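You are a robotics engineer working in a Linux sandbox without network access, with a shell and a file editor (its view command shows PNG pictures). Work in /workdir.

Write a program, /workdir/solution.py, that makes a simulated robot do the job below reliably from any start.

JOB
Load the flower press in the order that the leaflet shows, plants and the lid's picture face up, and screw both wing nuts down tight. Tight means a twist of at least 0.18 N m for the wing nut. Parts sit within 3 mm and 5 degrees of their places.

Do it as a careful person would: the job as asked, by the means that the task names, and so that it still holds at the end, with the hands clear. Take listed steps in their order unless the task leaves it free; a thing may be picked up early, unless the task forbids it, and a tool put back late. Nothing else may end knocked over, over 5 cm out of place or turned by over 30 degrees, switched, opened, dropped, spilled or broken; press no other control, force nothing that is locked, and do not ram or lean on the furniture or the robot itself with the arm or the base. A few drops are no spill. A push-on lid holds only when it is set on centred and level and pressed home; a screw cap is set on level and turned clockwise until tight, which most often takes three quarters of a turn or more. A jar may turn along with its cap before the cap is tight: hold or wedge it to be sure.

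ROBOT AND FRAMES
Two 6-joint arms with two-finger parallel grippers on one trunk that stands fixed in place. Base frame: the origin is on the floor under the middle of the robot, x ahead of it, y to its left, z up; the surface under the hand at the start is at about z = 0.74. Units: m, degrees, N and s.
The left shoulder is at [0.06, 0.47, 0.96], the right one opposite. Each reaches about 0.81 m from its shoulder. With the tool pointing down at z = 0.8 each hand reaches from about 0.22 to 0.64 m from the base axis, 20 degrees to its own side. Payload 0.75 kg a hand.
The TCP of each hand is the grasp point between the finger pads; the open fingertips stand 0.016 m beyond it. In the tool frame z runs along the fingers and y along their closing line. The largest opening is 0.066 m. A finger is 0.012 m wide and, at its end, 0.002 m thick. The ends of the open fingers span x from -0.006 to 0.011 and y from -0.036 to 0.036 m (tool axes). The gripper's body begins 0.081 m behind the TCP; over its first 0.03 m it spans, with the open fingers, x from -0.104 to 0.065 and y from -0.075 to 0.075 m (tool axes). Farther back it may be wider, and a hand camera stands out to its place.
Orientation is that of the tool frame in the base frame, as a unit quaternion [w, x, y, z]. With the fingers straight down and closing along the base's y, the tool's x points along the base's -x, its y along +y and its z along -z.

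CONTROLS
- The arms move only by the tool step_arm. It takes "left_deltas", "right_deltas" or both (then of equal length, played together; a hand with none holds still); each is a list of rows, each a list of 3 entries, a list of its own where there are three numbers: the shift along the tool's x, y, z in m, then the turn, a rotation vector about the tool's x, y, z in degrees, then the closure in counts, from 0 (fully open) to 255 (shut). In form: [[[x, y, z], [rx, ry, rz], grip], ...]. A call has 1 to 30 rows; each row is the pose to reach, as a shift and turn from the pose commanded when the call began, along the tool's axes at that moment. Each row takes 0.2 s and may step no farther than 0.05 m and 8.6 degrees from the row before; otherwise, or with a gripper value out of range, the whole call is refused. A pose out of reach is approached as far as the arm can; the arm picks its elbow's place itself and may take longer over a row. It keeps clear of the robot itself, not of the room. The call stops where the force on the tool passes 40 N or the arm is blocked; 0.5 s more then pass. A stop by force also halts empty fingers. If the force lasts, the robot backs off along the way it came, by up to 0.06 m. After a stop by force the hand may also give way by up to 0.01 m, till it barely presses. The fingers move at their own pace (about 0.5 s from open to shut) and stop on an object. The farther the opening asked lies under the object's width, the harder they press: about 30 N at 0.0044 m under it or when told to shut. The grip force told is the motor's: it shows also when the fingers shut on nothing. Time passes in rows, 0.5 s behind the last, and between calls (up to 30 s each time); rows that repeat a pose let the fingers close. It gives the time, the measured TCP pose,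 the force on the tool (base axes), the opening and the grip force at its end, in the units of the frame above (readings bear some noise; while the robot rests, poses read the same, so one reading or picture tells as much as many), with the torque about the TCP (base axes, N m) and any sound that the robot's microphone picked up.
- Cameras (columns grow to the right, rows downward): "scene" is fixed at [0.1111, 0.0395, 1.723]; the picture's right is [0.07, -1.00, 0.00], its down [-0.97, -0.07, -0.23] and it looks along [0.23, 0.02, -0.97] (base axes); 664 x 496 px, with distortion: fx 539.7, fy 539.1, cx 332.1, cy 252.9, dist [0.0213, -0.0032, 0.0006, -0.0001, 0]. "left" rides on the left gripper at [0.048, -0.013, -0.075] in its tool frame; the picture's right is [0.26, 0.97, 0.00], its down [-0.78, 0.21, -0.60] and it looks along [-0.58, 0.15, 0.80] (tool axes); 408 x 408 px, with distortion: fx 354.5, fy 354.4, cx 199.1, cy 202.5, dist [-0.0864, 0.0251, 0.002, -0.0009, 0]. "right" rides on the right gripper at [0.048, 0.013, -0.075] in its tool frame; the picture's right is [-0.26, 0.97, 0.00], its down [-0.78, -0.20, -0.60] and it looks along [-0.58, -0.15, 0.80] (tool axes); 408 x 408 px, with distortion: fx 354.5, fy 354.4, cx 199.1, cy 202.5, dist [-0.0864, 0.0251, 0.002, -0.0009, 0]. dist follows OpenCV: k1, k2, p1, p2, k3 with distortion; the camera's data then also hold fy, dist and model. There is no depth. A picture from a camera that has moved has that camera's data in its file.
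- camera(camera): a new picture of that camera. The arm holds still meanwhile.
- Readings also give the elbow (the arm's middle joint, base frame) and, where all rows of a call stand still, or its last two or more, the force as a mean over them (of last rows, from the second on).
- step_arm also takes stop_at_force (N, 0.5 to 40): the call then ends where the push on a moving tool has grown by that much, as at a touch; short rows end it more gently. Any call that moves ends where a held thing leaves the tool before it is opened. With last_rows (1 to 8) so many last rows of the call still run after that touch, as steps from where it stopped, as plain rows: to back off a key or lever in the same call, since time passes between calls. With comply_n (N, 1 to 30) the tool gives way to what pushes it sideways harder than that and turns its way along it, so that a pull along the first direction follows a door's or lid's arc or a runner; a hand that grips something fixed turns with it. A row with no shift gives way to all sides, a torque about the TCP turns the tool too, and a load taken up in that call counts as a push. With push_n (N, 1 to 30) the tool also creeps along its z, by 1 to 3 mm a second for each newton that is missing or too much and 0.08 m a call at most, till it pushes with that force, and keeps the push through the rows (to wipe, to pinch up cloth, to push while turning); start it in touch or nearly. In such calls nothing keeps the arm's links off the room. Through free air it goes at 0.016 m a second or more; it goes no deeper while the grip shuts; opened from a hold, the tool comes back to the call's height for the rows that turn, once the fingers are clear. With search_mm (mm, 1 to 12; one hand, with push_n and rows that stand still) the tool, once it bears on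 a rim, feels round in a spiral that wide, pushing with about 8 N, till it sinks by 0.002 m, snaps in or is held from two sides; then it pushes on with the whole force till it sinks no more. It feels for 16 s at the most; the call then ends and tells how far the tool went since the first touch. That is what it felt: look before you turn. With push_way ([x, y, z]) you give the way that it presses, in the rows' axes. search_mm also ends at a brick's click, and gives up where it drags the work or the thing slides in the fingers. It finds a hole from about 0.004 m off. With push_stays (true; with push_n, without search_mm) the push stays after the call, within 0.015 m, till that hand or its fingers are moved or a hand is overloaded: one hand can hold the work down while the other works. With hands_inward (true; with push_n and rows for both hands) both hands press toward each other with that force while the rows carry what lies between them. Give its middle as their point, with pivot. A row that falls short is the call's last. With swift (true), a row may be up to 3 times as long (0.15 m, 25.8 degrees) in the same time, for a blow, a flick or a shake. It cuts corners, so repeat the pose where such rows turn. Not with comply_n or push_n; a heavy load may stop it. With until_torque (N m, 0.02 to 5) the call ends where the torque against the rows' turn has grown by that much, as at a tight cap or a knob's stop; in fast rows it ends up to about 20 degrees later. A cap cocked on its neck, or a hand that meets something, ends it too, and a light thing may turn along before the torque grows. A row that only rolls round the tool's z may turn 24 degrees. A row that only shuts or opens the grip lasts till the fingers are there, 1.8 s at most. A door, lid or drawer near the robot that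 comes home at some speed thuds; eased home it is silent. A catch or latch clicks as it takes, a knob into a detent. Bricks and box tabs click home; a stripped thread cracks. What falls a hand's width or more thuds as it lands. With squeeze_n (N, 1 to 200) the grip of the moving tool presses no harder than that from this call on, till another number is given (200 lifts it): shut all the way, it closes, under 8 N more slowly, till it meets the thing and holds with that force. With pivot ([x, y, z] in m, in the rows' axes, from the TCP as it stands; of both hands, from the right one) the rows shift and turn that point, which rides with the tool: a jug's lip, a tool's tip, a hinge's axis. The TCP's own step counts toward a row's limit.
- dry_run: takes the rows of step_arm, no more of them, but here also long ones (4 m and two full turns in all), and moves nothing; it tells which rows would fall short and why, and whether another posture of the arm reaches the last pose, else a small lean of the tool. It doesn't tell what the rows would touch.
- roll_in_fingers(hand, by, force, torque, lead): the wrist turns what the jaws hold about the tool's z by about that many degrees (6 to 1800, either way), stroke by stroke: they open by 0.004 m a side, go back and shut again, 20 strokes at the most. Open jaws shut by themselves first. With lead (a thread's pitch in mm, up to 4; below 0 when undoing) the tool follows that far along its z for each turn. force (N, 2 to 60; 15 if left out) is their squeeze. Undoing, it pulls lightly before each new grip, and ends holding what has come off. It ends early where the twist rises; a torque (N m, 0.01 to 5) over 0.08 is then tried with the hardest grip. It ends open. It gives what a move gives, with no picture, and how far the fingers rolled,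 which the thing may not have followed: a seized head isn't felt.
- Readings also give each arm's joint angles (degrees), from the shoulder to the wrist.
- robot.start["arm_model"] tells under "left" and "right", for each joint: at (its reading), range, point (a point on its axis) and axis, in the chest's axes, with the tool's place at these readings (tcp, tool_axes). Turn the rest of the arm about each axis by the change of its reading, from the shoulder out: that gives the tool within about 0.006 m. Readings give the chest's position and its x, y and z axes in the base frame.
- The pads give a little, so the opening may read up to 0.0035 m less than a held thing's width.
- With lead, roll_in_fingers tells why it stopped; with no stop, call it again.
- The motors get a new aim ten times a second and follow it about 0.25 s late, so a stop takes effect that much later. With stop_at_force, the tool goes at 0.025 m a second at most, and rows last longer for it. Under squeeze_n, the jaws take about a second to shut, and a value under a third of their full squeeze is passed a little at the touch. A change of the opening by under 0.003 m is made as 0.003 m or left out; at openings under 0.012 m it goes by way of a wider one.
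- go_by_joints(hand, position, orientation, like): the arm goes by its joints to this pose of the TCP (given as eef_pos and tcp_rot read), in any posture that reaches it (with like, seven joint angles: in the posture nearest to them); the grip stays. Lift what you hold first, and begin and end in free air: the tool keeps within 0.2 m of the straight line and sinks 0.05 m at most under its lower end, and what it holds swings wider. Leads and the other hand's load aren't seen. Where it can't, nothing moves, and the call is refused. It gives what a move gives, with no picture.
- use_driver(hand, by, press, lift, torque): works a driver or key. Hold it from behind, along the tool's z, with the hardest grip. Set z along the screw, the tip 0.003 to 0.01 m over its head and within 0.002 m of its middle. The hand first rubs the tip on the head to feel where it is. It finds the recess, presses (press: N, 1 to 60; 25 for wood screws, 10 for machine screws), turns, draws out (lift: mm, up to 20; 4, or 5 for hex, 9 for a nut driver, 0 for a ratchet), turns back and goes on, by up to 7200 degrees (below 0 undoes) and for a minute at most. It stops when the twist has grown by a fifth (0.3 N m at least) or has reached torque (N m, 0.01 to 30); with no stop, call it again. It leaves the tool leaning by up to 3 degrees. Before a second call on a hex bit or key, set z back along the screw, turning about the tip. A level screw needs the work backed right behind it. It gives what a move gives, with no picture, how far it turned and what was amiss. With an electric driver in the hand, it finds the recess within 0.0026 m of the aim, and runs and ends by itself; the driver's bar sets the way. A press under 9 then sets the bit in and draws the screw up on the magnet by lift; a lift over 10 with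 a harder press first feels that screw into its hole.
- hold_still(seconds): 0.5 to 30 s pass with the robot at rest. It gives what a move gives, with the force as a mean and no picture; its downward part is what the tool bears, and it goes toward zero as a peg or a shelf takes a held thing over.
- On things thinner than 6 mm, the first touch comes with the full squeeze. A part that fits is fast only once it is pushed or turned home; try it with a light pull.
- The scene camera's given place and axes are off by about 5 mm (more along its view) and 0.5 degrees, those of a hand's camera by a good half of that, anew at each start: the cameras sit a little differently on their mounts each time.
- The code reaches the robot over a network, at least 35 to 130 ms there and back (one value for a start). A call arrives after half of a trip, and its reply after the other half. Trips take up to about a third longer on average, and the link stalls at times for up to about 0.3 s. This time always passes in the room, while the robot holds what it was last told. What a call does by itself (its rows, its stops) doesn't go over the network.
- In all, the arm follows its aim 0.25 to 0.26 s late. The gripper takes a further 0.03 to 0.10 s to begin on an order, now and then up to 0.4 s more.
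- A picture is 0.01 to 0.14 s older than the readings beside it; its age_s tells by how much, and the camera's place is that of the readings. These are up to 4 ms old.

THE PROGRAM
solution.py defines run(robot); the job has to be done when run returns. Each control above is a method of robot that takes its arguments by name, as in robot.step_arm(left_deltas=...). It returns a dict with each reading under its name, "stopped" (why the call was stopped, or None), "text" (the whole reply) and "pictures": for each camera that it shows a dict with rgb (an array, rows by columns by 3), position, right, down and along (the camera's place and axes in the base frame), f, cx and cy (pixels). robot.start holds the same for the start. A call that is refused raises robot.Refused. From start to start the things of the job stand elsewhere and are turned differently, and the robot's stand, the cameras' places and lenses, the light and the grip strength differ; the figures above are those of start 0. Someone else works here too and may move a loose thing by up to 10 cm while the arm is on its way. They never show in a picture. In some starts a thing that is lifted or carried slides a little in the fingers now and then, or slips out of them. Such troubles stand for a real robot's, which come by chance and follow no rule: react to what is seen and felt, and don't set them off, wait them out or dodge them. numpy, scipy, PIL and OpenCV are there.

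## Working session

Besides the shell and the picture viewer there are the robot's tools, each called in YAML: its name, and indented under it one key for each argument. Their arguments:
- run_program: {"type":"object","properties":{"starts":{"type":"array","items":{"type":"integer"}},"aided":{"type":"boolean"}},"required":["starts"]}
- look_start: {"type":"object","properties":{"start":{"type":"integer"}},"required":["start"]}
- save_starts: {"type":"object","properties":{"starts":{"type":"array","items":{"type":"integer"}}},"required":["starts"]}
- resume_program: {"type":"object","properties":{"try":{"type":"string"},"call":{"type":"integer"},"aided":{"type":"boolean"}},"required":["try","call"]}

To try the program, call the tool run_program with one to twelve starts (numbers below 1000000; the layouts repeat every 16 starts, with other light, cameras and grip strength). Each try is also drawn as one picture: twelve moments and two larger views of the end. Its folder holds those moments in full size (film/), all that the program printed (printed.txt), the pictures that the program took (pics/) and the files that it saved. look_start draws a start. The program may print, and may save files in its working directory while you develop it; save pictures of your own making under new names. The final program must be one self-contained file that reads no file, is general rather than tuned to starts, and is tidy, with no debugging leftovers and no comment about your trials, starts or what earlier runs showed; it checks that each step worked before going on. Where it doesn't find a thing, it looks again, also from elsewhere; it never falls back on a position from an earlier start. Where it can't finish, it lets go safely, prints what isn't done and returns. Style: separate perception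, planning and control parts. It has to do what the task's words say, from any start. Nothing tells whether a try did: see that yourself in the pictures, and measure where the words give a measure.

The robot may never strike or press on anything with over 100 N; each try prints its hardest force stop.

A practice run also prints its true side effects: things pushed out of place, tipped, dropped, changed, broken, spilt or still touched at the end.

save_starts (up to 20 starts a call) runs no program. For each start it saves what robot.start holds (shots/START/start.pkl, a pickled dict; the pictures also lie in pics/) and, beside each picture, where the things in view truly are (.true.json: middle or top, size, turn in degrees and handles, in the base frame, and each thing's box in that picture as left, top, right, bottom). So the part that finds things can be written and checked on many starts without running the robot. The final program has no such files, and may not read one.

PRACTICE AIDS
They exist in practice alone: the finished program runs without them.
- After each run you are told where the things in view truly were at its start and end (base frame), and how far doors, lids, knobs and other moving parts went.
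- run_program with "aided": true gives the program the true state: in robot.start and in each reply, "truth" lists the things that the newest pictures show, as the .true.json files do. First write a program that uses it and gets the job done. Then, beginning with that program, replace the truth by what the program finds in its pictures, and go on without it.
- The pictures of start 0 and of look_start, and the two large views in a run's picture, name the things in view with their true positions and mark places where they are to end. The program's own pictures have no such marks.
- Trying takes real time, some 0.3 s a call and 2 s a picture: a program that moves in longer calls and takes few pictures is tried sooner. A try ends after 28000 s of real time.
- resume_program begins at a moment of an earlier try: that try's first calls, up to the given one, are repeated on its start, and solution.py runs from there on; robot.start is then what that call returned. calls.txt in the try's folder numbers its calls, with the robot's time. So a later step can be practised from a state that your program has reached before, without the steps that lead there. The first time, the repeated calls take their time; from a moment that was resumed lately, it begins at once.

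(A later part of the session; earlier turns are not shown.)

View /workdir/view/m.png

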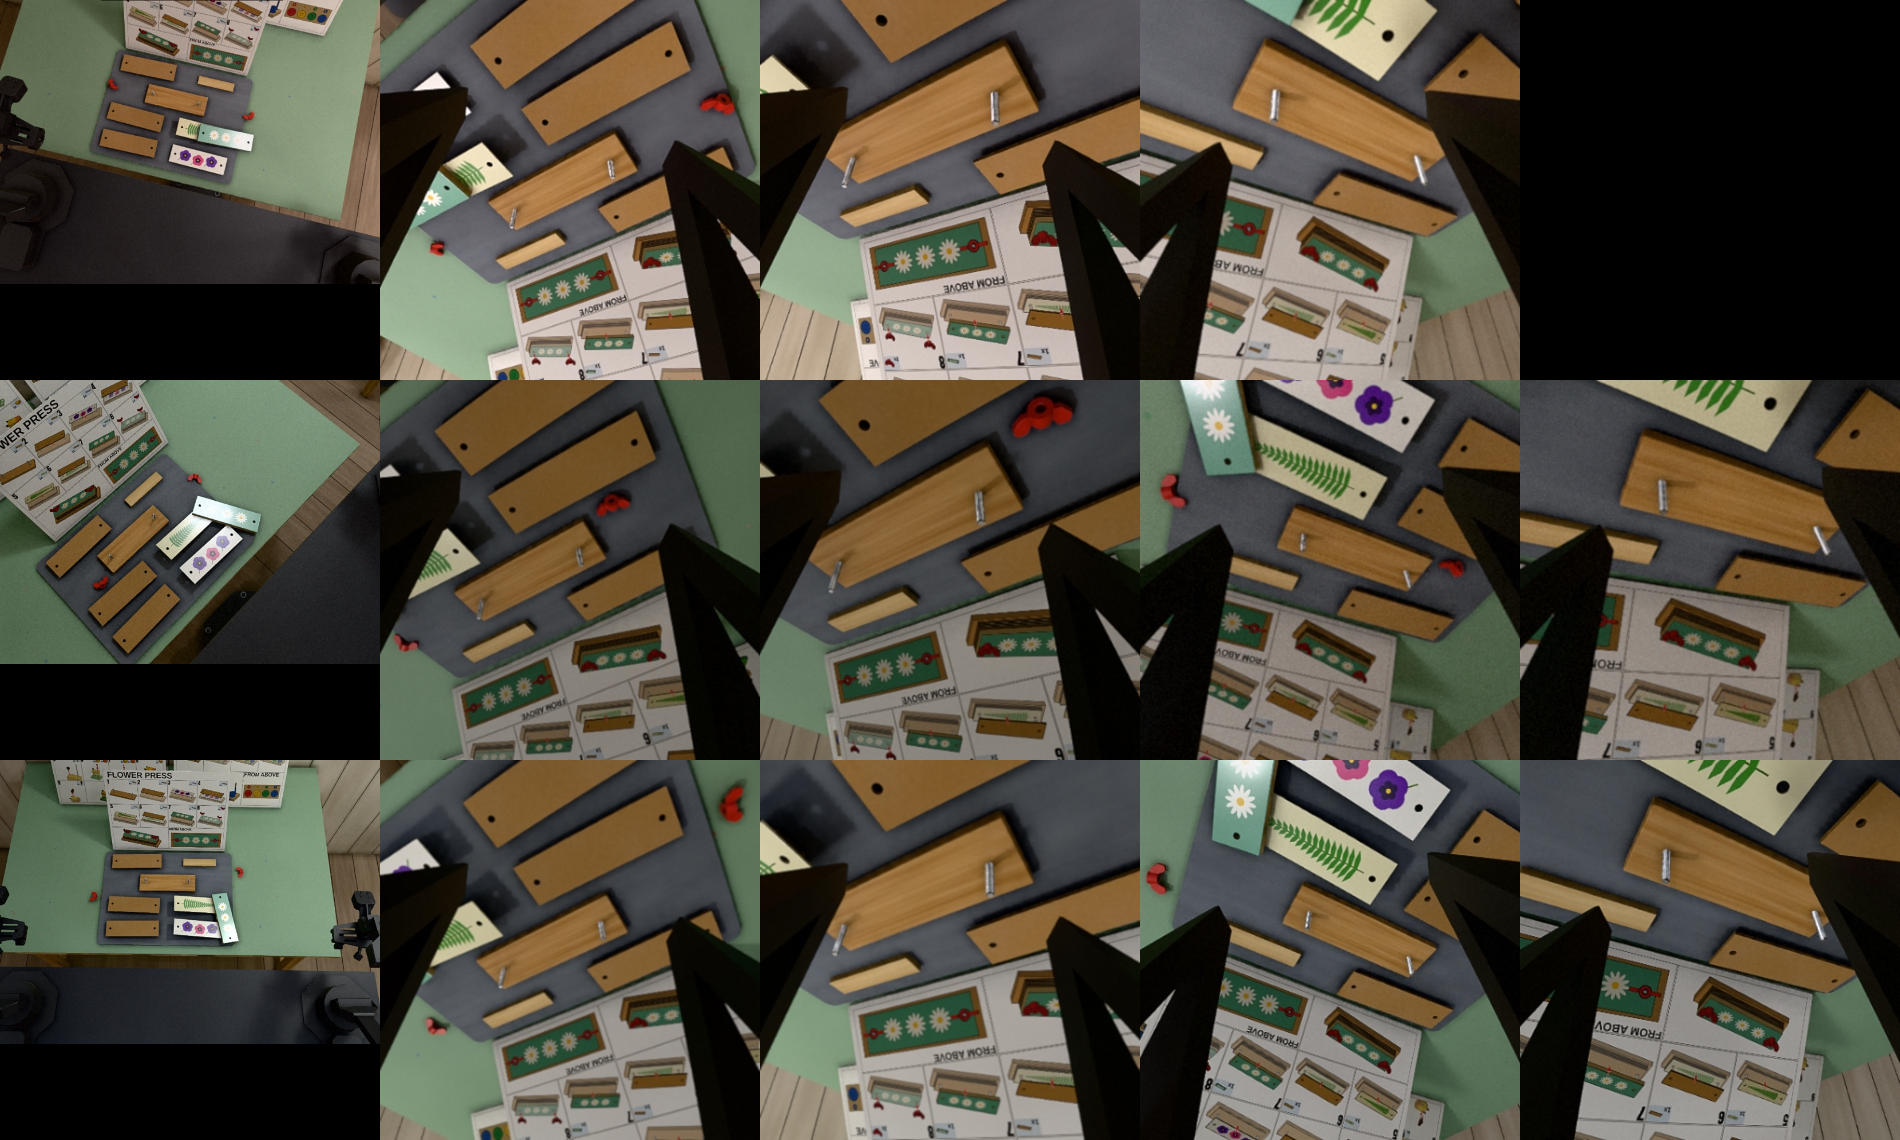

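```bash
cd /workdir; wc -l src/* dev/*.py; cat dev/build.sh; cat src/00_head.py src/10_shapes.py
```

```text
   204 src/00_head.py
   260 src/10_shapes.py
   361 src/20_belief.py
   192 src/30_find.py
   207 src/40_scene.py
    99 src/50_plan.py
    51 src/55_plan_plates.py
   130 src/57_plan_nuts.py
   151 src/70_control.py
    80 dev/collect.py
    62 dev/ctl0.py
    65 dev/ctl1.py
    74 dev/dbg.py
    40 dev/e1.py
    35 dev/e2.py
    36 dev/e3.py
    23 dev/env.py
    23 dev/kin0.py
    57 dev/lib0.py
    16 dev/mont.py
    21 dev/n1.py
    37 dev/p1.py
    24 dev/p2.py
    29 dev/p3.py
    19 dev/p4.py
    38 dev/p5.py
    14 dev/p6.py
     3 dev/p7.py
    46 dev/q1.py
    10 dev/q2.py
    25 dev/q3.py
    22 dev/t1.py
    35 dev/t2.py
    18 dev/t3.py
    11 dev/t4.py
    61 dev/t5.py
    63 dev/t5b.py
    16 dev/t6.py
    15 dev/tab.py
     6 dev/tab2.py
   161 dev/vis0.py
    50 dev/x1.py
    18 dev/x2.py
    25 dev/x3.py
    27 dev/x4.py
    14 dev/x5.py
    38 dev/x6.py
    12 dev/x7.py
  3024 total
#!/bin/bash
# usage: build.sh [extra dev files...]
cd /workdir; cat src/*.py "$@" > solution.py; python3 -c "import ast;ast.parse(open('/workdir/solution.py').read())" && wc -l solution.py
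"""Load the flower press as its leaflet shows and screw both wing nuts tight.

Parts of this file: geometry, the known shapes, perception, planning, control, and the job itself.
Lengths are in metres and angles in radians, unless a name or a comment says otherwise.
"""
import copy
import itertools

import cv2
import numpy as np
from scipy.spatial import ConvexHull
from scipy.spatial.transform import Rotation

MM = 0.001
DEG = np.pi / 180
SIDES = ("left", "right")
OTHER = {"left": "right", "right": "left"}
UP = np.array([0.0, 0.0, 1.0])


class Trouble(Exception):
    """A step did not work out."""


# ======================================================================================================
# Geometry: a pose is a 4 x 4 matrix; a twist is a shift and a turn about the pose's own origin
# ======================================================================================================

def unit(v):
    return v / (np.linalg.norm(v, axis=-1, keepdims=True) + 1e-12)


def rotation(v):
    """Rotation matrix of a rotation vector."""
    x, y, z = v
    angle = (x * x + y * y + z * z) ** 0.5 + 1e-12
    k = np.array([[0, -z, y], [z, 0, -x], [-y, x, 0]]) / angle
    return np.eye(3) + np.sin(angle) * k + (1 - np.cos(angle)) * k @ k


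def rotation_vector(matrix):
    return Rotation.from_matrix(matrix).as_rotvec()


def frame(axes=None, origin=(0, 0, 0)):
    pose = np.eye(4)
    if axes is not None:
        pose[:3, :3] = axes
    pose[:3, 3] = origin
    return pose


def shift(x=0.0, y=0.0, z=0.0):
    return frame(origin=(x, y, z))


def turn(x=0.0, y=0.0, z=0.0):
    return frame(rotation((x, y, z)))


def inverse(pose):
    return frame(pose[:3, :3].T, -pose[:3, :3].T @ pose[:3, 3])


def apply(pose, points):
    return np.asarray(points) @ pose[:3, :3].T + pose[:3, 3]


def nudged(pose, twist):
    return frame(rotation(twist[3:]) @ pose[:3, :3], pose[:3, 3] + twist[:3])


def twist_to(goal, pose):
    return np.r_[goal[:3, 3] - pose[:3, 3], rotation_vector(goal[:3, :3] @ pose[:3, :3].T)]


def twists_from(pose, poses):
    return np.c_[poses[:, :3, 3] - pose[:3, 3], Rotation.from_matrix(poses[:, :3, :3] @ pose[:3, :3].T).as_rotvec()]


def raised(pose, height):
    return shift(z=height) @ pose


def heading(pose):
    return np.arctan2(pose[1, 0], pose[0, 0])


def slant(pose):
    return np.arccos(np.clip(pose[2, 2], -1, 1))


def wrapped(angle, period=2 * np.pi):
    return (angle + period / 2) % period - period / 2


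def angle_about(axis, start, end):
    """The turn about a unit axis that brings one direction nearest to another."""
    return np.arctan2(axis @ np.cross(start, end), start @ end - (axis @ start) * (axis @ end))


def squared_up(matrix):
    u, _, vt = np.linalg.svd(matrix)
    return u @ vt


def spread(lengths, angles):
    """Standard deviations of a twist, from millimetres and degrees."""
    return np.r_[np.broadcast_to(lengths, 3) * MM, np.broadcast_to(angles, 3) * DEG]


DOWN = turn(y=np.pi)


class Kinematics:
    """One arm as its motors read it: waist, shoulder, elbow, forearm roll, wrist pitch, wrist roll."""

    JOINTS = [0, 1, 3, 4, 5, 6]

    def __init__(self, model, chest):
        self.zero = np.radians(model["at"])[self.JOINTS]
        self.limits = np.radians(model["range"])[self.JOINTS].T + [[3 * DEG], [-3 * DEG]]
        self.axes = unit(np.array(model["axis"])[self.JOINTS])
        self.points = np.array(model["point"])[self.JOINTS] + chest
        self.tool = frame(squared_up(np.transpose(model["tool_axes"])), np.add(model["tcp"], chest))
        self.shoulder, elbow, wrist = self.points[[1, 2, 4]]
        self.upper, self.fore = np.linalg.norm(elbow - self.shoulder), np.linalg.norm(wrist - elbow)
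        self.wrist_in_tool = apply(inverse(self.tool), wrist)
        self.big_zero = self.zero[:3] - self._big_joints(wrist)

    def chain(self, q):
        """The tool's pose, and a point on each joint's axis with that axis."""
        axes, origin = np.eye(3), np.zeros(3)
        points, directions = [], []
        for axis, point, angle in zip(self.axes, self.points, q - self.zero):
            points.append(axes @ point + origin)
            directions.append(axes @ axis)
            axes = axes @ rotation(axis * angle)
            origin = points[-1] - axes @ point
        return frame(axes, origin) @ self.tool, np.array(points), np.array(directions)

    def forward(self, q):
        return self.chain(q)[0]

    def jacobian(self, q):
        tool, points, axes = self.chain(q)
        return np.c_[np.cross(axes, tool[:3, 3] - points), axes].T

    def refined(self, q, tool):
        """Joint angles that agree both with rounded angles and with a rounded tool pose."""
        weight = 1 / spread(0.05, 0.05)
        jacobian = self.jacobian(q) * weight[:, None]
        miss = twist_to(tool, self.forward(q)) * weight
        return q + np.linalg.solve(jacobian.T @ jacobian + np.eye(6) / (0.05 * DEG) ** 2, jacobian.T @ miss)

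    def read(self, reply, side):
        w, x, y, z = reply[side + "_tcp_rot"]
        tool = frame(Rotation.from_quat([x, y, z, w]).as_matrix(), reply[side + "_eef_pos"])
        return self.refined(np.radians(reply[side + "_joint angles"])[self.JOINTS], tool)

    def load(self, q):
        """Rough torque of the arm's own weight on each joint, in N m."""
        tool, points, axes = self.chain(q)
        centres = np.array([(points[1] + points[2]) / 2, points[3], apply(tool, (-0.01, 0, -0.11))])
        weights = np.array([[0, 0, 0], [8, 7, 8], [0, 7, 8], [0, 0, 8], [0, 0, 8], [0, 0, 8]])
        levers = weights @ centres - weights.sum(1)[:, None] * points
        return axes[:, 1] * levers[:, 0] - axes[:, 0] * levers[:, 1]

    def stretch(self, tool):
        return np.linalg.norm(apply(tool, self.wrist_in_tool) - self.shoulder) / (self.upper + self.fore)

    def _big_joints(self, wrist):
        x, y, z = wrist - self.shoulder
        cosine = (x * x + y * y + z * z - self.upper ** 2 - self.fore ** 2) / (2 * self.upper * self.fore)
        bend = np.arccos(np.clip(cosine, -1, 1))
        lean = np.arctan2(np.hypot(x, y), z) - np.arctan2(self.fore * np.sin(bend),
                                                          self.upper + self.fore * np.cos(bend))
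        return np.array([self.axes[0, 2] * np.arctan2(y, x), lean, bend])

    def posture(self, tool):
        """Joint angles for a tool pose, elbow up and wrist bent down; limits are not looked at."""
        q = self.zero.copy()
        q[:3] = self.big_zero + self._big_joints(apply(tool, self.wrist_in_tool))
        rest = tool[:3, :3] @ self.tool[:3, :3].T
        for axis, angle in zip(self.axes[:3], q - self.zero):
            rest = rotation(-axis * angle) @ rest
        roll, pitch, spin = self.axes[3:]
        bend = angle_about(pitch, roll, spin)
        by_pitch = np.sign(bend) * np.arccos(np.clip(roll @ rest @ spin, -1, 1)) - bend
        by_roll = angle_about(roll, rotation(pitch * by_pitch) @ spin, rest @ spin)
        rest = rotation(-pitch * by_pitch) @ rotation(-roll * by_roll) @ rest
        q[3:] = wrapped(q[3:] + [by_roll, by_pitch, angle_about(spin, pitch, rest @ pitch)])
        return q

    def strain(self, q):
        """How awkward a posture is: a nearly straight arm is unsteady, and a wrist near its limits is short of room."""
        return (35 * DEG / (q[2] - self.big_zero[2])) ** 2 + (20 * DEG / q[4]) ** 2 + (q[5] / (150 * DEG)) ** 4

    def comfortable(self, q, margin=0.0):
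        """Whether a posture keeps clear of the joints' limits, of full stretch and of a straight wrist."""
        room = margin * DEG * np.array([2, 2, 5, 5, 5, 8])
        inside = np.all(q > self.limits[0] + room) and np.all(q < self.limits[1] - room)
        bent = q[2] - self.big_zero[2] > 16 * DEG + room[2] and q[4] > 12 * DEG + room[4]
        return bool(inside and bent and abs(q[3]) < 125 * DEG - room[3])


# ======================================================================================================
# Shapes of the things and of the robot
# ======================================================================================================

WORK_MIDDLE = np.array([0.45, 0.1])
TABLE_Z = 0.740
BOARD_Z = 0.746
REST_Z = 0.755
BASE_Z = 0.758
BOLT_Z = 0.792
HOLES = np.array([[-0.076, 0, 0], [0.076, 0, 0]])
HOLE_RADIUS = 0.0035
PLATE_LENGTH, PLATE_WIDTH = 0.180, 0.056
OPEN_GAP = 0.0661
FINGERTIP = np.array([0.0038, 0, 0.016])


class Solid:
    """A convex body, given by its corners."""

    def __init__(self, corners):
        self.corners = np.array(corners, float)
        faces = np.unique(ConvexHull(self.corners).equations.round(5), axis=0)
        self.normals, self.offsets = faces[:, :3], faces[:, 3]
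        start, end = np.transpose(list(itertools.combinations(self.corners, 2)), (1, 0, 2))
        long = np.linalg.norm(end - start, axis=1) > 0.04
        self.skin = np.vstack([self.corners] + [(start + share * (end - start))[long] for share in (0.25, 0.5, 0.75)])

    def distance(self, points):
        return (points @ self.normals.T + self.offsets).max(-1)

    def hides(self, eye, points, margin):
        rate = (points - eye) @ self.normals.T
        meets = (margin - self.normals @ eye - self.offsets) / np.where(rate == 0, 1e-12, rate)
        enters, leaves = np.where(rate < 0, meets, 0).max(1), np.where(rate >= 0, meets, 1).min(1)
        return (enters > 0) & (enters < leaves)


def box(x, y, z):
    return Solid(list(itertools.product(x, y, z)))


def ring(radius, count, z=0.0):
    angles = np.arange(count) * 2 * np.pi / count
    return np.c_[radius * np.cos(angles), radius * np.sin(angles), np.full(count, z)]


def between(start, end, fractions):
    return np.asarray(start) + np.outer(fractions, np.subtract(end, start))


class Slab:
    """A flat oblong. Its origin is the middle of its top face, with x along its length."""

    def __init__(self, length, width, thickness, holes=False, corner=0.003, side_share=0.0):
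        self.length, self.width, self.thickness, self.side_share = length, width, thickness, side_share
        self.solids = [box((-length / 2, length / 2), (-width / 2, width / 2), (-thickness, 0))]
        points, normals = [], []
        for normal, out, run in zip(ring(1, 4), [length / 2, width / 2] * 2, [width / 2, length / 2] * 2):
            steps = np.linspace(corner - run, run - corner, int(2 * run / max(0.004, corner / 2)))
            points.append(out * normal + np.outer(steps, np.cross(UP, normal)))
            normals.append(np.tile(normal, (len(steps), 1)))
        for hole in HOLES if holes else ():
            points.append(hole + ring(HOLE_RADIUS, 12))
            normals.append(-ring(1, 12))
        self.edge = np.concatenate([np.full(len(p), i) for i, p in enumerate(points)])
        self.points, self.normals = np.vstack(points), np.vstack(normals)
        self.border = (self.points - min(0.004, width / 8) * self.normals)[self.edge < 4]
        self.rim = np.vstack([self.points[self.edge < 4][::2], self.solids[0].corners])

    def outline(self, eye, reach):
        """Points, tangents and edge numbers of the top face, with the face on the tangents' left.

        A thin side face moves the edge that is seen down by side_share of it; with None, such edges are left
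        out. So are holes, while the search for edges reaches farther (reach, as an angle) than their radius.
        """
        points = self.points.copy()
        facing = ((eye - points) * self.normals).sum(1) > 0
        keep = (self.edge < 4) | (reach * np.linalg.norm(eye - points, axis=1) < 0.8 * HOLE_RADIUS)
        if self.side_share is None:
            keep &= ~facing
        else:
            points[facing, 2] -= self.side_share * self.thickness
        return points[keep], np.cross(UP, self.normals[keep]), self.edge[keep]

    @staticmethod
    def contrast(profiles, inside):
        """Edge strength: how fast the colour leaves that of the face, the first departure counting most."""
        away = np.linalg.norm(profiles - inside, axis=2)
        change = np.linalg.norm(profiles[:, 2:] - profiles[:, :-2], axis=2)
        before = np.pad(away, ((0, 0), (3, 0)), "edge")[:, :change.shape[1]]
        return change, (away[:, 2:] > away[:, :-2]) / (1 + (before / (20 + 0.2 * np.linalg.norm(inside))) ** 2)


class Block(Slab):
    """A wooden slab that is told from the dark board by its whole silhouette, whatever lies on it."""

    def __init__(self, length, width, thickness):
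        super().__init__(length, width, thickness, side_share=1.0)

    @staticmethod
    def contrast(profiles, inside):
        """Edge strength: the last fall of the colour's warmth."""
        level = profiles[..., 0] - profiles[..., 2]
        beyond = np.pad(level, ((0, 0), (0, 4)), "edge")[:, 6:] - level.min(1, keepdims=True)
        return level[:, :-2] - level[:, 2:], 1 / (1 + (beyond / 12) ** 2)


class Fingers:
    """The edges of the open fingers that a hand's own camera sees, in the tool frame."""

    # x, distance outside the pad and z of: the tip's two ends, the far edge's end, the outer edge's ends (mm)
    NEARER = [(9.5, 0, 19.0), (-3.6, 0, 19.7), (-7.2, 0, -25), (15.7, 10.8, -15), (7.86, 2, 16)]
    FARTHER = [(9.5, 0, 15.4), (-1.39, 0, 15.42), (-9.8, 0, -25), (15.7, 10.14, -15), (8.11, 2, 16)]

    def __init__(self, side, gap):
        points, tangents = [], []
        for sign in (-1, 1):
            corners = np.array(self.NEARER if (sign < 0) == (side == "left") else self.FARTHER) * MM
            a, b, c, d, e = (corners + [0, gap / 2, 0]) * [1, sign, 1]
            for start, end, fractions in ((a, b, np.linspace(0.25, 0.75, 8)), (b, c, np.linspace(0.06, 0.9, 16)),
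                                          (d, e, np.linspace(0.2, 0.85, 14))):
                points.append(between(start, end, fractions))
                tangents.append(np.tile(sign * unit(end - start), (len(fractions), 1)))
        self.edge = np.concatenate([np.full(len(p), i) for i, p in enumerate(points)])
        self.points, self.tangents = np.vstack(points), np.vstack(tangents)
        self.border, self.solids = self.points, []

    def outline(self, eye, reach):
        return self.points, self.tangents, self.edge

    @staticmethod
    def contrast(profiles, inside):
        """Edge strength: the first rise from black."""
        level = profiles.max(2)
        return level[:, 2:] - level[:, :-2], 15 / (15 + np.maximum.accumulate(level, 1)[:, :-2])


def redness(colours):
    """From 0 to 1: how surely colours belong to a wing nut."""
    red, green, blue = np.moveaxis(colours, -1, 0)
    return np.clip(((red - np.maximum(green, blue) - 0.6 * np.abs(green - blue)) / (red + green + 25) - 0.1) / 0.3, 0, 1)


class WingNut:
    """A wing nut. Its origin is the middle of its underside, with z along the bore and x along the wings."""

    HUB = (8.0, 7.2, 12.1)  # radius at the foot and at the top, and height (mm)
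    WING = [(6.5, 2), (12.8, 2.8), (18.9, 10.3), (20, 14), (18.8, 19.2), (15.5, 21), (10.8, 20.3), (5.9, 12)]
    WING_THICKNESS = 3.5
    TIPS = np.array([[-0.020, 0, 0.014], [0.020, 0, 0.014]])

    def __init__(self):
        foot, top, height = np.array(self.HUB) * MM
        wing = np.array([(x, y * self.WING_THICKNESS / 2, z) for x, z in self.WING for y in (-1, 1)]) * MM
        self.solids = [Solid(np.r_[ring(foot, 20), ring(top, 20, height)]), Solid(wing), Solid(wing * [-1, 1, 1])]
        self.corners = np.vstack([solid.corners for solid in self.solids])
        self.border = np.array([solid.corners.mean(0) for solid in self.solids])
        self.rim, self.middle = self.corners, np.array([0, 0, 0.010])

    def outline(self, eye, reach):
        """Points, tangents and part numbers of the silhouette."""
        sight = unit(self.middle - eye)
        across = unit(np.cross(sight, np.eye(3)[np.abs(sight).argmin()]))
        points, tangents, edge = [], [], []
        for number, solid in enumerate(self.solids):
            rays = solid.corners - eye
            flat = rays @ np.c_[across, np.cross(across, sight)] / (rays @ sight)[:, None]
            loop = solid.corners[ConvexHull(flat).vertices]
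            runs = np.roll(loop, -1, 0) - loop
            ends = np.cumsum(np.linalg.norm(runs, axis=1))
            marks = np.arange(0.5 * MM, ends[-1], 1.2 * MM)
            run = np.searchsorted(ends, marks)
            rim = loop[run] + runs[run] + unit(runs[run]) * (marks - ends[run])[:, None]
            free = ~hidden([(other, np.eye(4)) for other in self.solids if other is not solid], eye,
                           2 * rim - eye, 0.6 * MM)
            points.append(rim[free])
            tangents.append(unit(runs[run])[free])
            edge.append(np.full(free.sum(), number))
        return np.vstack(points), np.vstack(tangents), np.concatenate(edge)

    @staticmethod
    def contrast(profiles, inside):
        """Edge strength: the fall of redness."""
        level = redness(profiles)
        return 60 * (level[:, :-2] - level[:, 2:]), 1.0


NUT = WingNut()
BOARD = Slab(0.4692, 0.3594, BOARD_Z - TABLE_Z, corner=0.02, side_share=None)
BASE = Block(0.200, 0.064, BASE_Z - BOARD_Z)
REST = Slab(0.120, 0.028, REST_Z - BOARD_Z)
PLATES = {"card": Slab(PLATE_LENGTH, PLATE_WIDTH, 0.004, holes=True),
          "pansy": Slab(PLATE_LENGTH, PLATE_WIDTH, 0.002, holes=True, side_share=0.35),
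          "fern": Slab(PLATE_LENGTH, PLATE_WIDTH, 0.002, holes=True, side_share=0.35),
          "lid": Slab(PLATE_LENGTH, PLATE_WIDTH, 0.012, holes=True)}
LEAFLET_ORDER = ("card", "pansy", "card", "fern", "card", "lid")

# The kit, in the frame of the base's top face: x along the base, y toward the leaflet
BOARD_PLACE = shift(0, -0.050, BOARD_Z - BASE_Z)
REST_PLACES = [shift(x, y, REST_Z - BASE_Z) for x in (-0.115, 0.115) for y in (-0.175, -0.087, 0.085)]
BOLTS = [Solid(hole + np.r_[ring(0.0025, 6), ring(0.0025, 6, BOLT_Z - BASE_Z)]) for hole in HOLES]
LEAFLET = Solid([(x, y, z + TABLE_Z - BASE_Z) for x in (-0.21, 0.21)
                 for y, z in ((0.1385, 0), (0.332, 0.265), (0.40, 0))])

# The gripper, in the tool frame; the y of a finger counts from its pad
FINGER = Solid([(x, y, z) for xs, back, z in (((-0.002, 0.0095), 0.002, 0.016), ((-0.019, 0.027), 0.027, -0.081))
                for x in xs for y in (0, back)])
PALM = [box((-0.030, 0.030), (-0.075, 0.075), (-0.111, -0.081)), box((-0.104, 0), (-0.025, 0.025), (-0.13, -0.081)),
        box((0.03, 0.07), (-0.035, 0.035), (-0.115, -0.068)), box((-0.05, 0.05), (-0.04, 0.04), (-0.23, -0.11))]
LINK = box((-0.055, 0.055), (-0.05, 0.05), (-0.03, 0.33))
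CAMERA_MOUNTS = {"left": frame(rotation((-0.54367, -0.4187, 1.26389)), (0.0483, -0.0126, -0.0748)),
                 "right": frame(rotation((-0.44817, -0.58213, 1.75979)), (0.0481, 0.0127, -0.0749))}


def gripper_parts(tool, gap):
    """The solids of a gripper, each with its pose."""
    finger = shift(y=gap / 2)
    return [(FINGER, tool @ finger), (FINGER, tool @ np.diag([1, -1, 1, 1]) @ finger)] + [(s, tool) for s in PALM]


def link_parts(kinematics, q):
    """The solids of the upper arm and the forearm, each with its pose."""
    _, points, axes = kinematics.chain(q)
    parts = []
    for start, end in (points[[1, 2]], points[[2, 4]]):
        along = unit(end - start)
        parts.append((LINK, frame(np.c_[np.cross(axes[1], along), axes[1], along], start)))
    return parts


def hidden(parts, eye, points, margin=MM):
    """Which points the parts hide from an eye."""
    behind = np.zeros(len(points), bool)
    for solid, pose in parts:
        back = inverse(pose)
        behind |= solid.hides(apply(back, eye), apply(back, points), margin)
    return behind


def floor(slabs, points, margin=0.0):
    """The height of what lies under each point, of slabs with their poses that are taken as larger by a margin."""
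    heights = np.full(len(points), TABLE_Z)
    for shape, pose in slabs:
        local = apply(inverse(pose), points)
        over = np.all(np.abs(local[:, :2]) < np.array([shape.length, shape.width]) / 2 + margin, 1)
        heights = np.where(over, np.maximum(heights, points[:, 2] - local[:, 2] / pose[2, 2]), heights)
    return heights


def skin(parts):
    """Points spread over the parts."""
    return np.vstack([apply(pose, solid.skin) for solid, pose in parts])


def clearance(parts, points):
    """How near the points come to the parts; less than zero inside them."""
    return min((solid.distance(apply(inverse(pose), points)).min() for solid, pose in parts), default=1.0)
```

```bash
cd /workdir; cat src/20_belief.py
```

```text
# ======================================================================================================
# Perception I: what is believed about cameras, hands and things, and how pictures correct it
# ======================================================================================================

class Belief:
    """Everything that is uncertain, as one Gaussian. Its owners keep the index of their own part."""

    def __init__(self):
        self.mean, self.covariance = np.zeros(0), np.zeros((0, 0))

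    def add(self, deviations):
        count = len(deviations)
        self.mean = np.pad(self.mean, (0, count))
        self.covariance = np.pad(self.covariance, (0, count))
        index = np.arange(len(self.mean) - count, len(self.mean))
        self.loosen(index, deviations)
        return index

    def loosen(self, index, deviations, keep=1.0):
        """Keep a share of what is known of a part, and add new doubt."""
        self.mean[index] *= keep
        self.covariance[index] *= keep
        self.covariance[:, index] *= keep
        self.covariance[index, index] += np.square(deviations)

    def sensitivity(self, items):
        """How the poses of the items move with the state: six rows for each."""
        matrix = np.zeros((6 * len(items), len(self.mean)))
        for row, item in enumerate(items):
            pose = item.pose()
            for i in item.index():
                self.mean[i] += 1e-6
                moved = item.pose()
                self.mean[i] -= 1e-6
                spin = moved[:3, :3] @ pose[:3, :3].T
                matrix[6 * row:6 * row + 6, i] = np.r_[moved[:3, 3] - pose[:3, 3], spin[[2, 0, 1], [1, 2, 0]]] / 1e-6
        return matrix

    def doubt(self, item):
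        """Covariance of an item's pose."""
        matrix = self.sensitivity([item])
        return matrix @ self.covariance @ matrix.T


class Hand:
    """Where a tool truly is for what the motors read: offsets of joints and stand, and give under load."""

    STRAY = spread(0.5, 0.12)

    def __init__(self, belief, kinematics, q):
        self.belief, self.kinematics, self.q, self.gap = belief, kinematics, q, OPEN_GAP
        self.offsets = belief.add(np.array([0.9, 0.9, 0.9, 2.8, 2.8, 2.8]) * DEG)
        self.give = belief.add(np.array([0, 0.15, 0.2, 0.6, 0.6, 0]) * DEG)
        self.stand = belief.add(spread(12, (0.3, 0.3, 0.05)))
        self.stray = belief.add(self.STRAY)

    def index(self):
        return np.r_[self.offsets, self.give, self.stand, self.stray]

    def moved_to(self, q, gap):
        """Take new readings. What the model cannot explain is forgotten as the posture changes."""
        keep = np.exp(-np.linalg.norm(q - self.q) / (40 * DEG) - 0.02)
        self.belief.loosen(self.stray, self.STRAY * np.sqrt(1 - keep ** 2), keep)
        self.q, self.gap = q, gap

    def true_joints(self, q):
        state = self.belief.mean
        return q + state[self.offsets] + state[self.give] * self.kinematics.load(q)

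    def true_stand(self):
        shoulder = frame(origin=self.kinematics.shoulder)
        return nudged(shoulder, self.belief.mean[self.stand]) @ inverse(shoulder)

    def pose(self, q=None):
        tool = self.kinematics.forward(self.true_joints(self.q if q is None else q))
        return nudged(self.true_stand() @ tool, self.belief.mean[self.stray])

    def posture(self, tool, margin=0.0):
        """The readings at which the tool truly has this pose, or None where the arm cannot work."""
        state = self.belief.mean
        goal = inverse(self.true_stand()) @ nudged(tool, -state[self.stray])
        if self.kinematics.stretch(goal) > 0.998:
            return None
        true = self.kinematics.posture(goal)
        q = true - state[self.offsets] - state[self.give] * self.kinematics.load(true)
        return q if self.kinematics.comfortable(q, margin) else None

    def parts(self, q=None, gap=None):
        q = self.q if q is None else q
        links = [(solid, self.true_stand() @ pose) for solid, pose in link_parts(self.kinematics, self.true_joints(q))]
        return gripper_parts(self.pose(q), self.gap if gap is None else gap) + links


class Thing:
    """A camera or a body. Its pose is an uncertain twist of an anchor, in the room or on its holder."""

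    def __init__(self, belief, anchor, deviations=None, holder=None, shape=None, kind=None):
        self.belief, self.anchor, self.holder, self.shape, self.kind = belief, anchor, holder, shape, kind
        self.own = belief.add([] if deviations is None else deviations)

    def index(self):
        return np.r_[self.own, self.holder.index()] if self.holder else self.own

    def carried(self):
        return isinstance(self.holder, Hand)

    def local(self):
        return nudged(self.anchor, self.belief.mean[self.own]) if len(self.own) else self.anchor

    def pose(self):
        return self.holder.pose() @ self.local() if self.holder else self.local()

    def put(self, pose, deviations, holder=None):
        """Start afresh from a pose in the room; the deviations are along the holder's axes."""
        self.holder, self.anchor = holder, inverse(holder.pose()) @ pose if holder else pose
        self.belief.loosen(self.own, deviations, keep=0.0)

    def loosen(self, deviations):
        self.belief.loosen(self.own, deviations)

    def parts(self):
        pose = self.pose()
        return [(solid, pose) for solid in self.shape.solids]


class View:
    """A picture, with the lens model and the camera that took it."""

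    def __init__(self, picture, camera):
        self.camera = camera
        self.image = np.asarray(picture["rgb"], np.float32)
        self.focal = np.array([picture["f"], picture.get("fy", picture["f"])])
        self.centre = np.array([picture["cx"], picture["cy"]])
        self.distortion = np.array(picture.get("dist", np.zeros(5)), float)
        self.size = np.array(self.image.shape[1::-1])

    def pixels(self, points):
        """Where points in the camera's own frame are seen."""
        depth = np.maximum(points[..., 2], 1e-3)
        x, y = np.clip(points[..., 0] / depth, -1.2, 1.2), np.clip(points[..., 1] / depth, -1.2, 1.2)
        k1, k2, p1, p2, k3 = self.distortion.tolist()
        r2 = x * x + y * y
        gain = 1 + r2 * (k1 + r2 * (k2 + r2 * k3))
        return np.stack([x * gain + 2 * p1 * x * y + p2 * (r2 + 2 * x * x),
                         y * gain + 2 * p2 * x * y + p1 * (r2 + 2 * y * y)], -1) * self.focal + self.centre

    def project(self, points):
        return self.pixels(apply(inverse(self.camera.pose()), points))

    def on_level(self, pixels, z):
        """The points at height z that these pixels show."""
        lens = np.array([[self.focal[0], 0, self.centre[0]], [0, self.focal[1], self.centre[1]], [0, 0, 1]])
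        flat = cv2.undistortPoints(np.reshape(pixels, (-1, 1, 2)).astype(float), lens, self.distortion)[:, 0]
        pose = self.camera.pose()
        rays = np.c_[flat, np.ones(len(flat))] @ pose[:3, :3].T
        return pose[:3, 3] + rays * ((z - pose[2, 3]) / np.minimum(rays[:, 2], -1e-3))[:, None]

    def shows(self, pixels, border=2):
        return np.all((pixels > border) & (pixels < self.size - 1 - border), -1)

    def sample(self, pixels, image=None):
        grid = pixels.astype(np.float32).reshape(len(pixels), -1, 2)
        image = self.image if image is None else image
        values = cv2.remap(image, grid, None, cv2.INTER_LINEAR, borderMode=cv2.BORDER_REPLICATE)
        return values.reshape(pixels.shape[:-1] + image.shape[2:])


def picture_pose(picture):
    axes = np.column_stack([picture["right"], picture["down"], picture["along"]])
    return frame(squared_up(axes), picture["position"])


class Edges:
    """The outline of one thing in one view: where it is expected, and where it is found within reach (pixels)."""

    def __init__(self, view, thing, screens, reach):
        self.view, self.thing, self.reach = view, thing, reach
        camera, pose = view.camera.pose(), thing.pose()
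        to_camera = inverse(camera) @ pose
        points, tangents, edge = thing.shape.outline(inverse(to_camera)[:3, 3], reach / view.focal[0])
        pixels = view.pixels(apply(to_camera, points))
        seen = view.shows(pixels, 4) & (apply(to_camera, points)[:, 2] > 0.02)
        if seen.any():
            seen[seen] = ~hidden(screens, camera[:3, 3], apply(pose, points[seen]))
        along = unit(view.pixels(apply(to_camera, points + 1e-4 * tangents)) - pixels)[seen]
        self.points, self.edge, self.pixels = points[seen], edge[seen], pixels[seen]
        self.normals = np.c_[-along[:, 1], along[:, 0]]
        self.found = np.zeros(len(self.points), bool)
        if seen.any() and reach > 0:
            border = thing.shape.border[np.linalg.norm(thing.shape.border - self.points[:, None], axis=2).argmin(1)]
            self._search(along, np.median(view.sample(view.pixels(apply(to_camera, border))), 0))

    def _search(self, along, inside):
        steps = np.arange(-self.reach - 2, self.reach + 2.01, 0.5)
        lines = self.pixels[:, None] + steps[:, None] * self.normals[:, None]
        profiles = sum(self.view.sample(lines + side * along[:, None]) for side in (-0.8, 0, 0.8)) / 3
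        strength, liking = self.thing.shape.contrast(profiles, inside)
        steps = steps[1:-1]
        peaks = (strength > np.roll(strength, 1, 1)) & (strength >= np.roll(strength, -1, 1)) & (strength > 5)
        score = strength * liking * peaks * (np.abs(steps) <= self.reach) * np.exp(-0.7 * (steps / self.reach) ** 2)
        rows, best = np.arange(len(score)), np.clip(score.argmax(1), 1, len(steps) - 2)
        before, top, after = (strength[rows, best + i] for i in (-1, 0, 1))
        offset = steps[best] + np.clip(0.25 * (before - after) / np.minimum(before - 2 * top + after, -1e-6), -.5, .5)
        self.found = score[rows, best] > 1
        self.pixels = self.pixels + offset[:, None] * self.normals

    def misses(self, camera, pose):
        expected = self.view.pixels(apply(inverse(camera) @ pose, self.points))
        return ((self.pixels - expected) * self.normals).sum(1)

    def agreeing(self):
        """Which points of the outline lie on an edge of the picture."""
        camera, pose = self.view.camera.pose(), self.thing.pose()
        distances = np.linalg.norm(apply(pose, self.points) - camera[:3, 3], axis=1)
        return self.found & (np.abs(self.misses(camera, pose)) < np.maximum(1, 0.5 * MM * self.view.focal[0] / distances))

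    def equations(self, camera, pose):
        """Normal equations for the twists of the camera and the thing.

        Blur may move a whole edge or swell a whole outline, so many points of it do not count as independent.
        """
        points = apply(pose, self.points)
        local = apply(inverse(camera), points)
        slope = self.normals * self.view.focal / local[:, 2:]
        slope = np.c_[slope, -(slope * local[:, :2]).sum(1) / local[:, 2]] @ camera[:3, :3].T
        miss = self.misses(camera, pose)
        weight = self.found / (1 + (miss / max(0.5, self.reach / 3)) ** 2) ** 2 / max(0.4, self.reach / 3) ** 2
        shared = np.c_[0.15 * (self.edge[:, None] == np.unique(self.edge)), np.full(len(miss), 0.3)]
        rows = np.c_[-slope, -np.cross(points - camera[:3, 3], slope), slope, np.cross(points - pose[:3, 3], slope), miss]
        weighted = shared * weight[:, None]
        coupling = weighted.T @ rows
        normal = rows.T @ (rows * weight[:, None])
        normal -= coupling.T @ np.linalg.solve(np.eye(shared.shape[1]) + shared.T @ weighted, coupling)
        return normal[:12, :12], normal[:12, 12]


class Fit:
    """Moves the belief until the outlines of some things lie on a picture's edges. To be kept or undone."""

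    def __init__(self, view, things, screens, reaches=(8, 5, 3, 2, 1.5), guess=None):
        self.belief = belief = view.camera.belief
        self.items, self.start = [view.camera] + things, belief.mean.copy()
        sensitivity = belief.sensitivity(self.items)
        self.gain = belief.covariance @ sensitivity.T
        self.doubt = sensitivity @ self.gain
        self.pull = np.zeros(len(self.doubt))
        if guess is not None:
            self.pull[:6] = np.linalg.solve(self.doubt[:6, :6], twist_to(guess, view.camera.pose()))
            belief.mean = self.start + self.gain @ self.pull
        for reach in reaches:
            parts = screens()
            self.edges = [Edges(view, thing, [part for owner, part in parts if owner is not thing], reach)
                          for thing in things]
            for _ in range(3):
                self._improve()
        self.agreeing = {edges.thing: edges.agreeing() for edges in self.edges}
        self.support = {thing: (agreeing.sum(), len(agreeing)) for thing, agreeing in self.agreeing.items()}

    def _improve(self):
        size = len(self.pull)
        self.information, gradient = np.zeros((size, size)), np.zeros(size)
        camera = self.items[0].pose()
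        for i, edges in enumerate(self.edges, 1):
            if edges.found.any():
                index = np.r_[0:6, 6 * i:6 * i + 6]
                normal, slope = edges.equations(camera, edges.thing.pose())
                self.information[np.ix_(index, index)] += normal
                gradient[index] += slope
        self.system = np.eye(size) + self.information @ self.doubt
        self.pull = np.linalg.solve(self.system, gradient + self.information @ self.doubt @ self.pull)
        self.belief.mean = self.start + self.gain @ self.pull

    def share(self):
        """The share of the visible outlines that was found, and the number of points found."""
        found, expected = np.sum(list(self.support.values()), 0)
        return found / max(expected, 1), found

    def verdict(self, thing):
        """Whether the picture shows a thing at its pose; None if it shows too little of it.

        The long edges of a slab would fit anywhere along them, so an end or a hole has to fit too.
        """
        if thing not in self.agreeing:
            return False
        agreeing, edge = self.agreeing[thing], self.edges[self.items.index(thing) - 1].edge
        if len(agreeing) < 15:
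            return None
        ends = [agreeing[edge == number].mean() for number in (0, 2, 4, 5) if (edge == number).sum() > 4]
        return bool(agreeing.mean() > 0.5 and (thing.kind == "nut" or max(ends, default=1) > 0.5))

    def keep(self):
        change = self.gain @ np.linalg.solve(self.system, self.information) @ self.gain.T
        self.belief.covariance -= (change + change.T) / 2

    def undo(self):
        self.belief.mean = self.start


def anneal(score, poses, factor, stages, rng, population=1500):
    """Random search for the best of some poses, ever finer.

    score(poses, blur) rates a stack of poses; factor turns unit noise into twists; each stage gives the blur,
    how many poses survive it, and how widely their offspring scatter.
    """
    for blur, survivors, scatter in stages:
        rating = score(poses, blur)
        order = np.argsort(-rating)[:survivors]
        best, best_rating = poses[order[0]], rating[order[0]]
        poses = scattered(np.repeat(poses[order], population // survivors, 0), factor * scatter, rng)
        poses[0] = best
    return best, best_rating


def scattered(poses, factor, rng):
    twists = rng.normal(size=(len(poses), 6)) @ factor.T
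    poses = poses.copy()
    poses[:, :3, :3] = Rotation.from_rotvec(twists[:, 3:]).as_matrix() @ poses[:, :3, :3]
    poses[:, :3, 3] += twists[:, :3]
    return poses


def edge_field(view, blur):
    """For each pixel the direction of its colour edge, as a double-angle vector of at most unit length."""
    smooth = cv2.GaussianBlur(np.sqrt(view.image), (0, 0), 0.8)
    dx, dy = (cv2.Sobel(smooth, cv2.CV_32F, *order) / 8 for order in ((1, 0), (0, 1)))
    xx, yy, xy = (dx * dx).sum(2), (dy * dy).sum(2), (dx * dy).sum(2)
    field = np.dstack([xx - yy, 2 * xy]) / (xx + yy + 0.15)[..., None]
    return cv2.GaussianBlur(field, (0, 0), blur) * np.float32(np.hypot(1, blur / 1.5))


def edge_agreement(view, field, pixels, along):
    """How well outline points with these directions agree with an edge field, from 0 to 1 each."""
    x, y = np.moveaxis(unit(along), -1, 0)
    values = view.sample(pixels, field)
    return np.clip(values[..., 0] * (y * y - x * x) - values[..., 1] * 2 * x * y, 0, 1) * view.shows(pixels)


def search_camera(view, things, rng):
    """The camera pose, within what is believed of it, at which the things' outlines best fit the picture."""
    camera, doubt = view.camera.pose(), view.camera.belief.doubt(view.camera)
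    factor = np.linalg.cholesky(doubt + np.diag(spread(0.3, 0.1) ** 2))
    points, tangents = [], []
    for thing in things:
        pose, rim = thing.pose(), np.flatnonzero(thing.shape.edge < 4)[::3]
        points.append(apply(pose, thing.shape.points[rim]))
        tangents.append(np.cross(UP, thing.shape.normals[rim]) @ pose[:3, :3].T)
    points, tangents = np.vstack(points), np.vstack(tangents)
    near = view.shows(view.project(points), -40)
    if near.sum() < 10:
        return camera
    points, along = points[near], (view.project(points + 1e-4 * tangents) - view.project(points))[near]

    def score(poses, blur):
        pixels = view.pixels((points - poses[:, None, :3, 3]) @ poses[:, :3, :3])
        surprise = np.square(np.linalg.solve(factor, twists_from(camera, poses).T)).sum(0)
        return edge_agreement(view, edge_field(view, blur), pixels, along).sum(1) - 0.15 * surprise

    stages = ((8, 60, 0.3), (5, 30, 0.12), (3, 15, 0.05), (1.5, 5, 0.025), (1.5, 1, 0))
    return anneal(score, scattered(np.tile(camera, (4000, 1, 1)), 1.2 * factor, rng), factor, stages, rng)[0]
```

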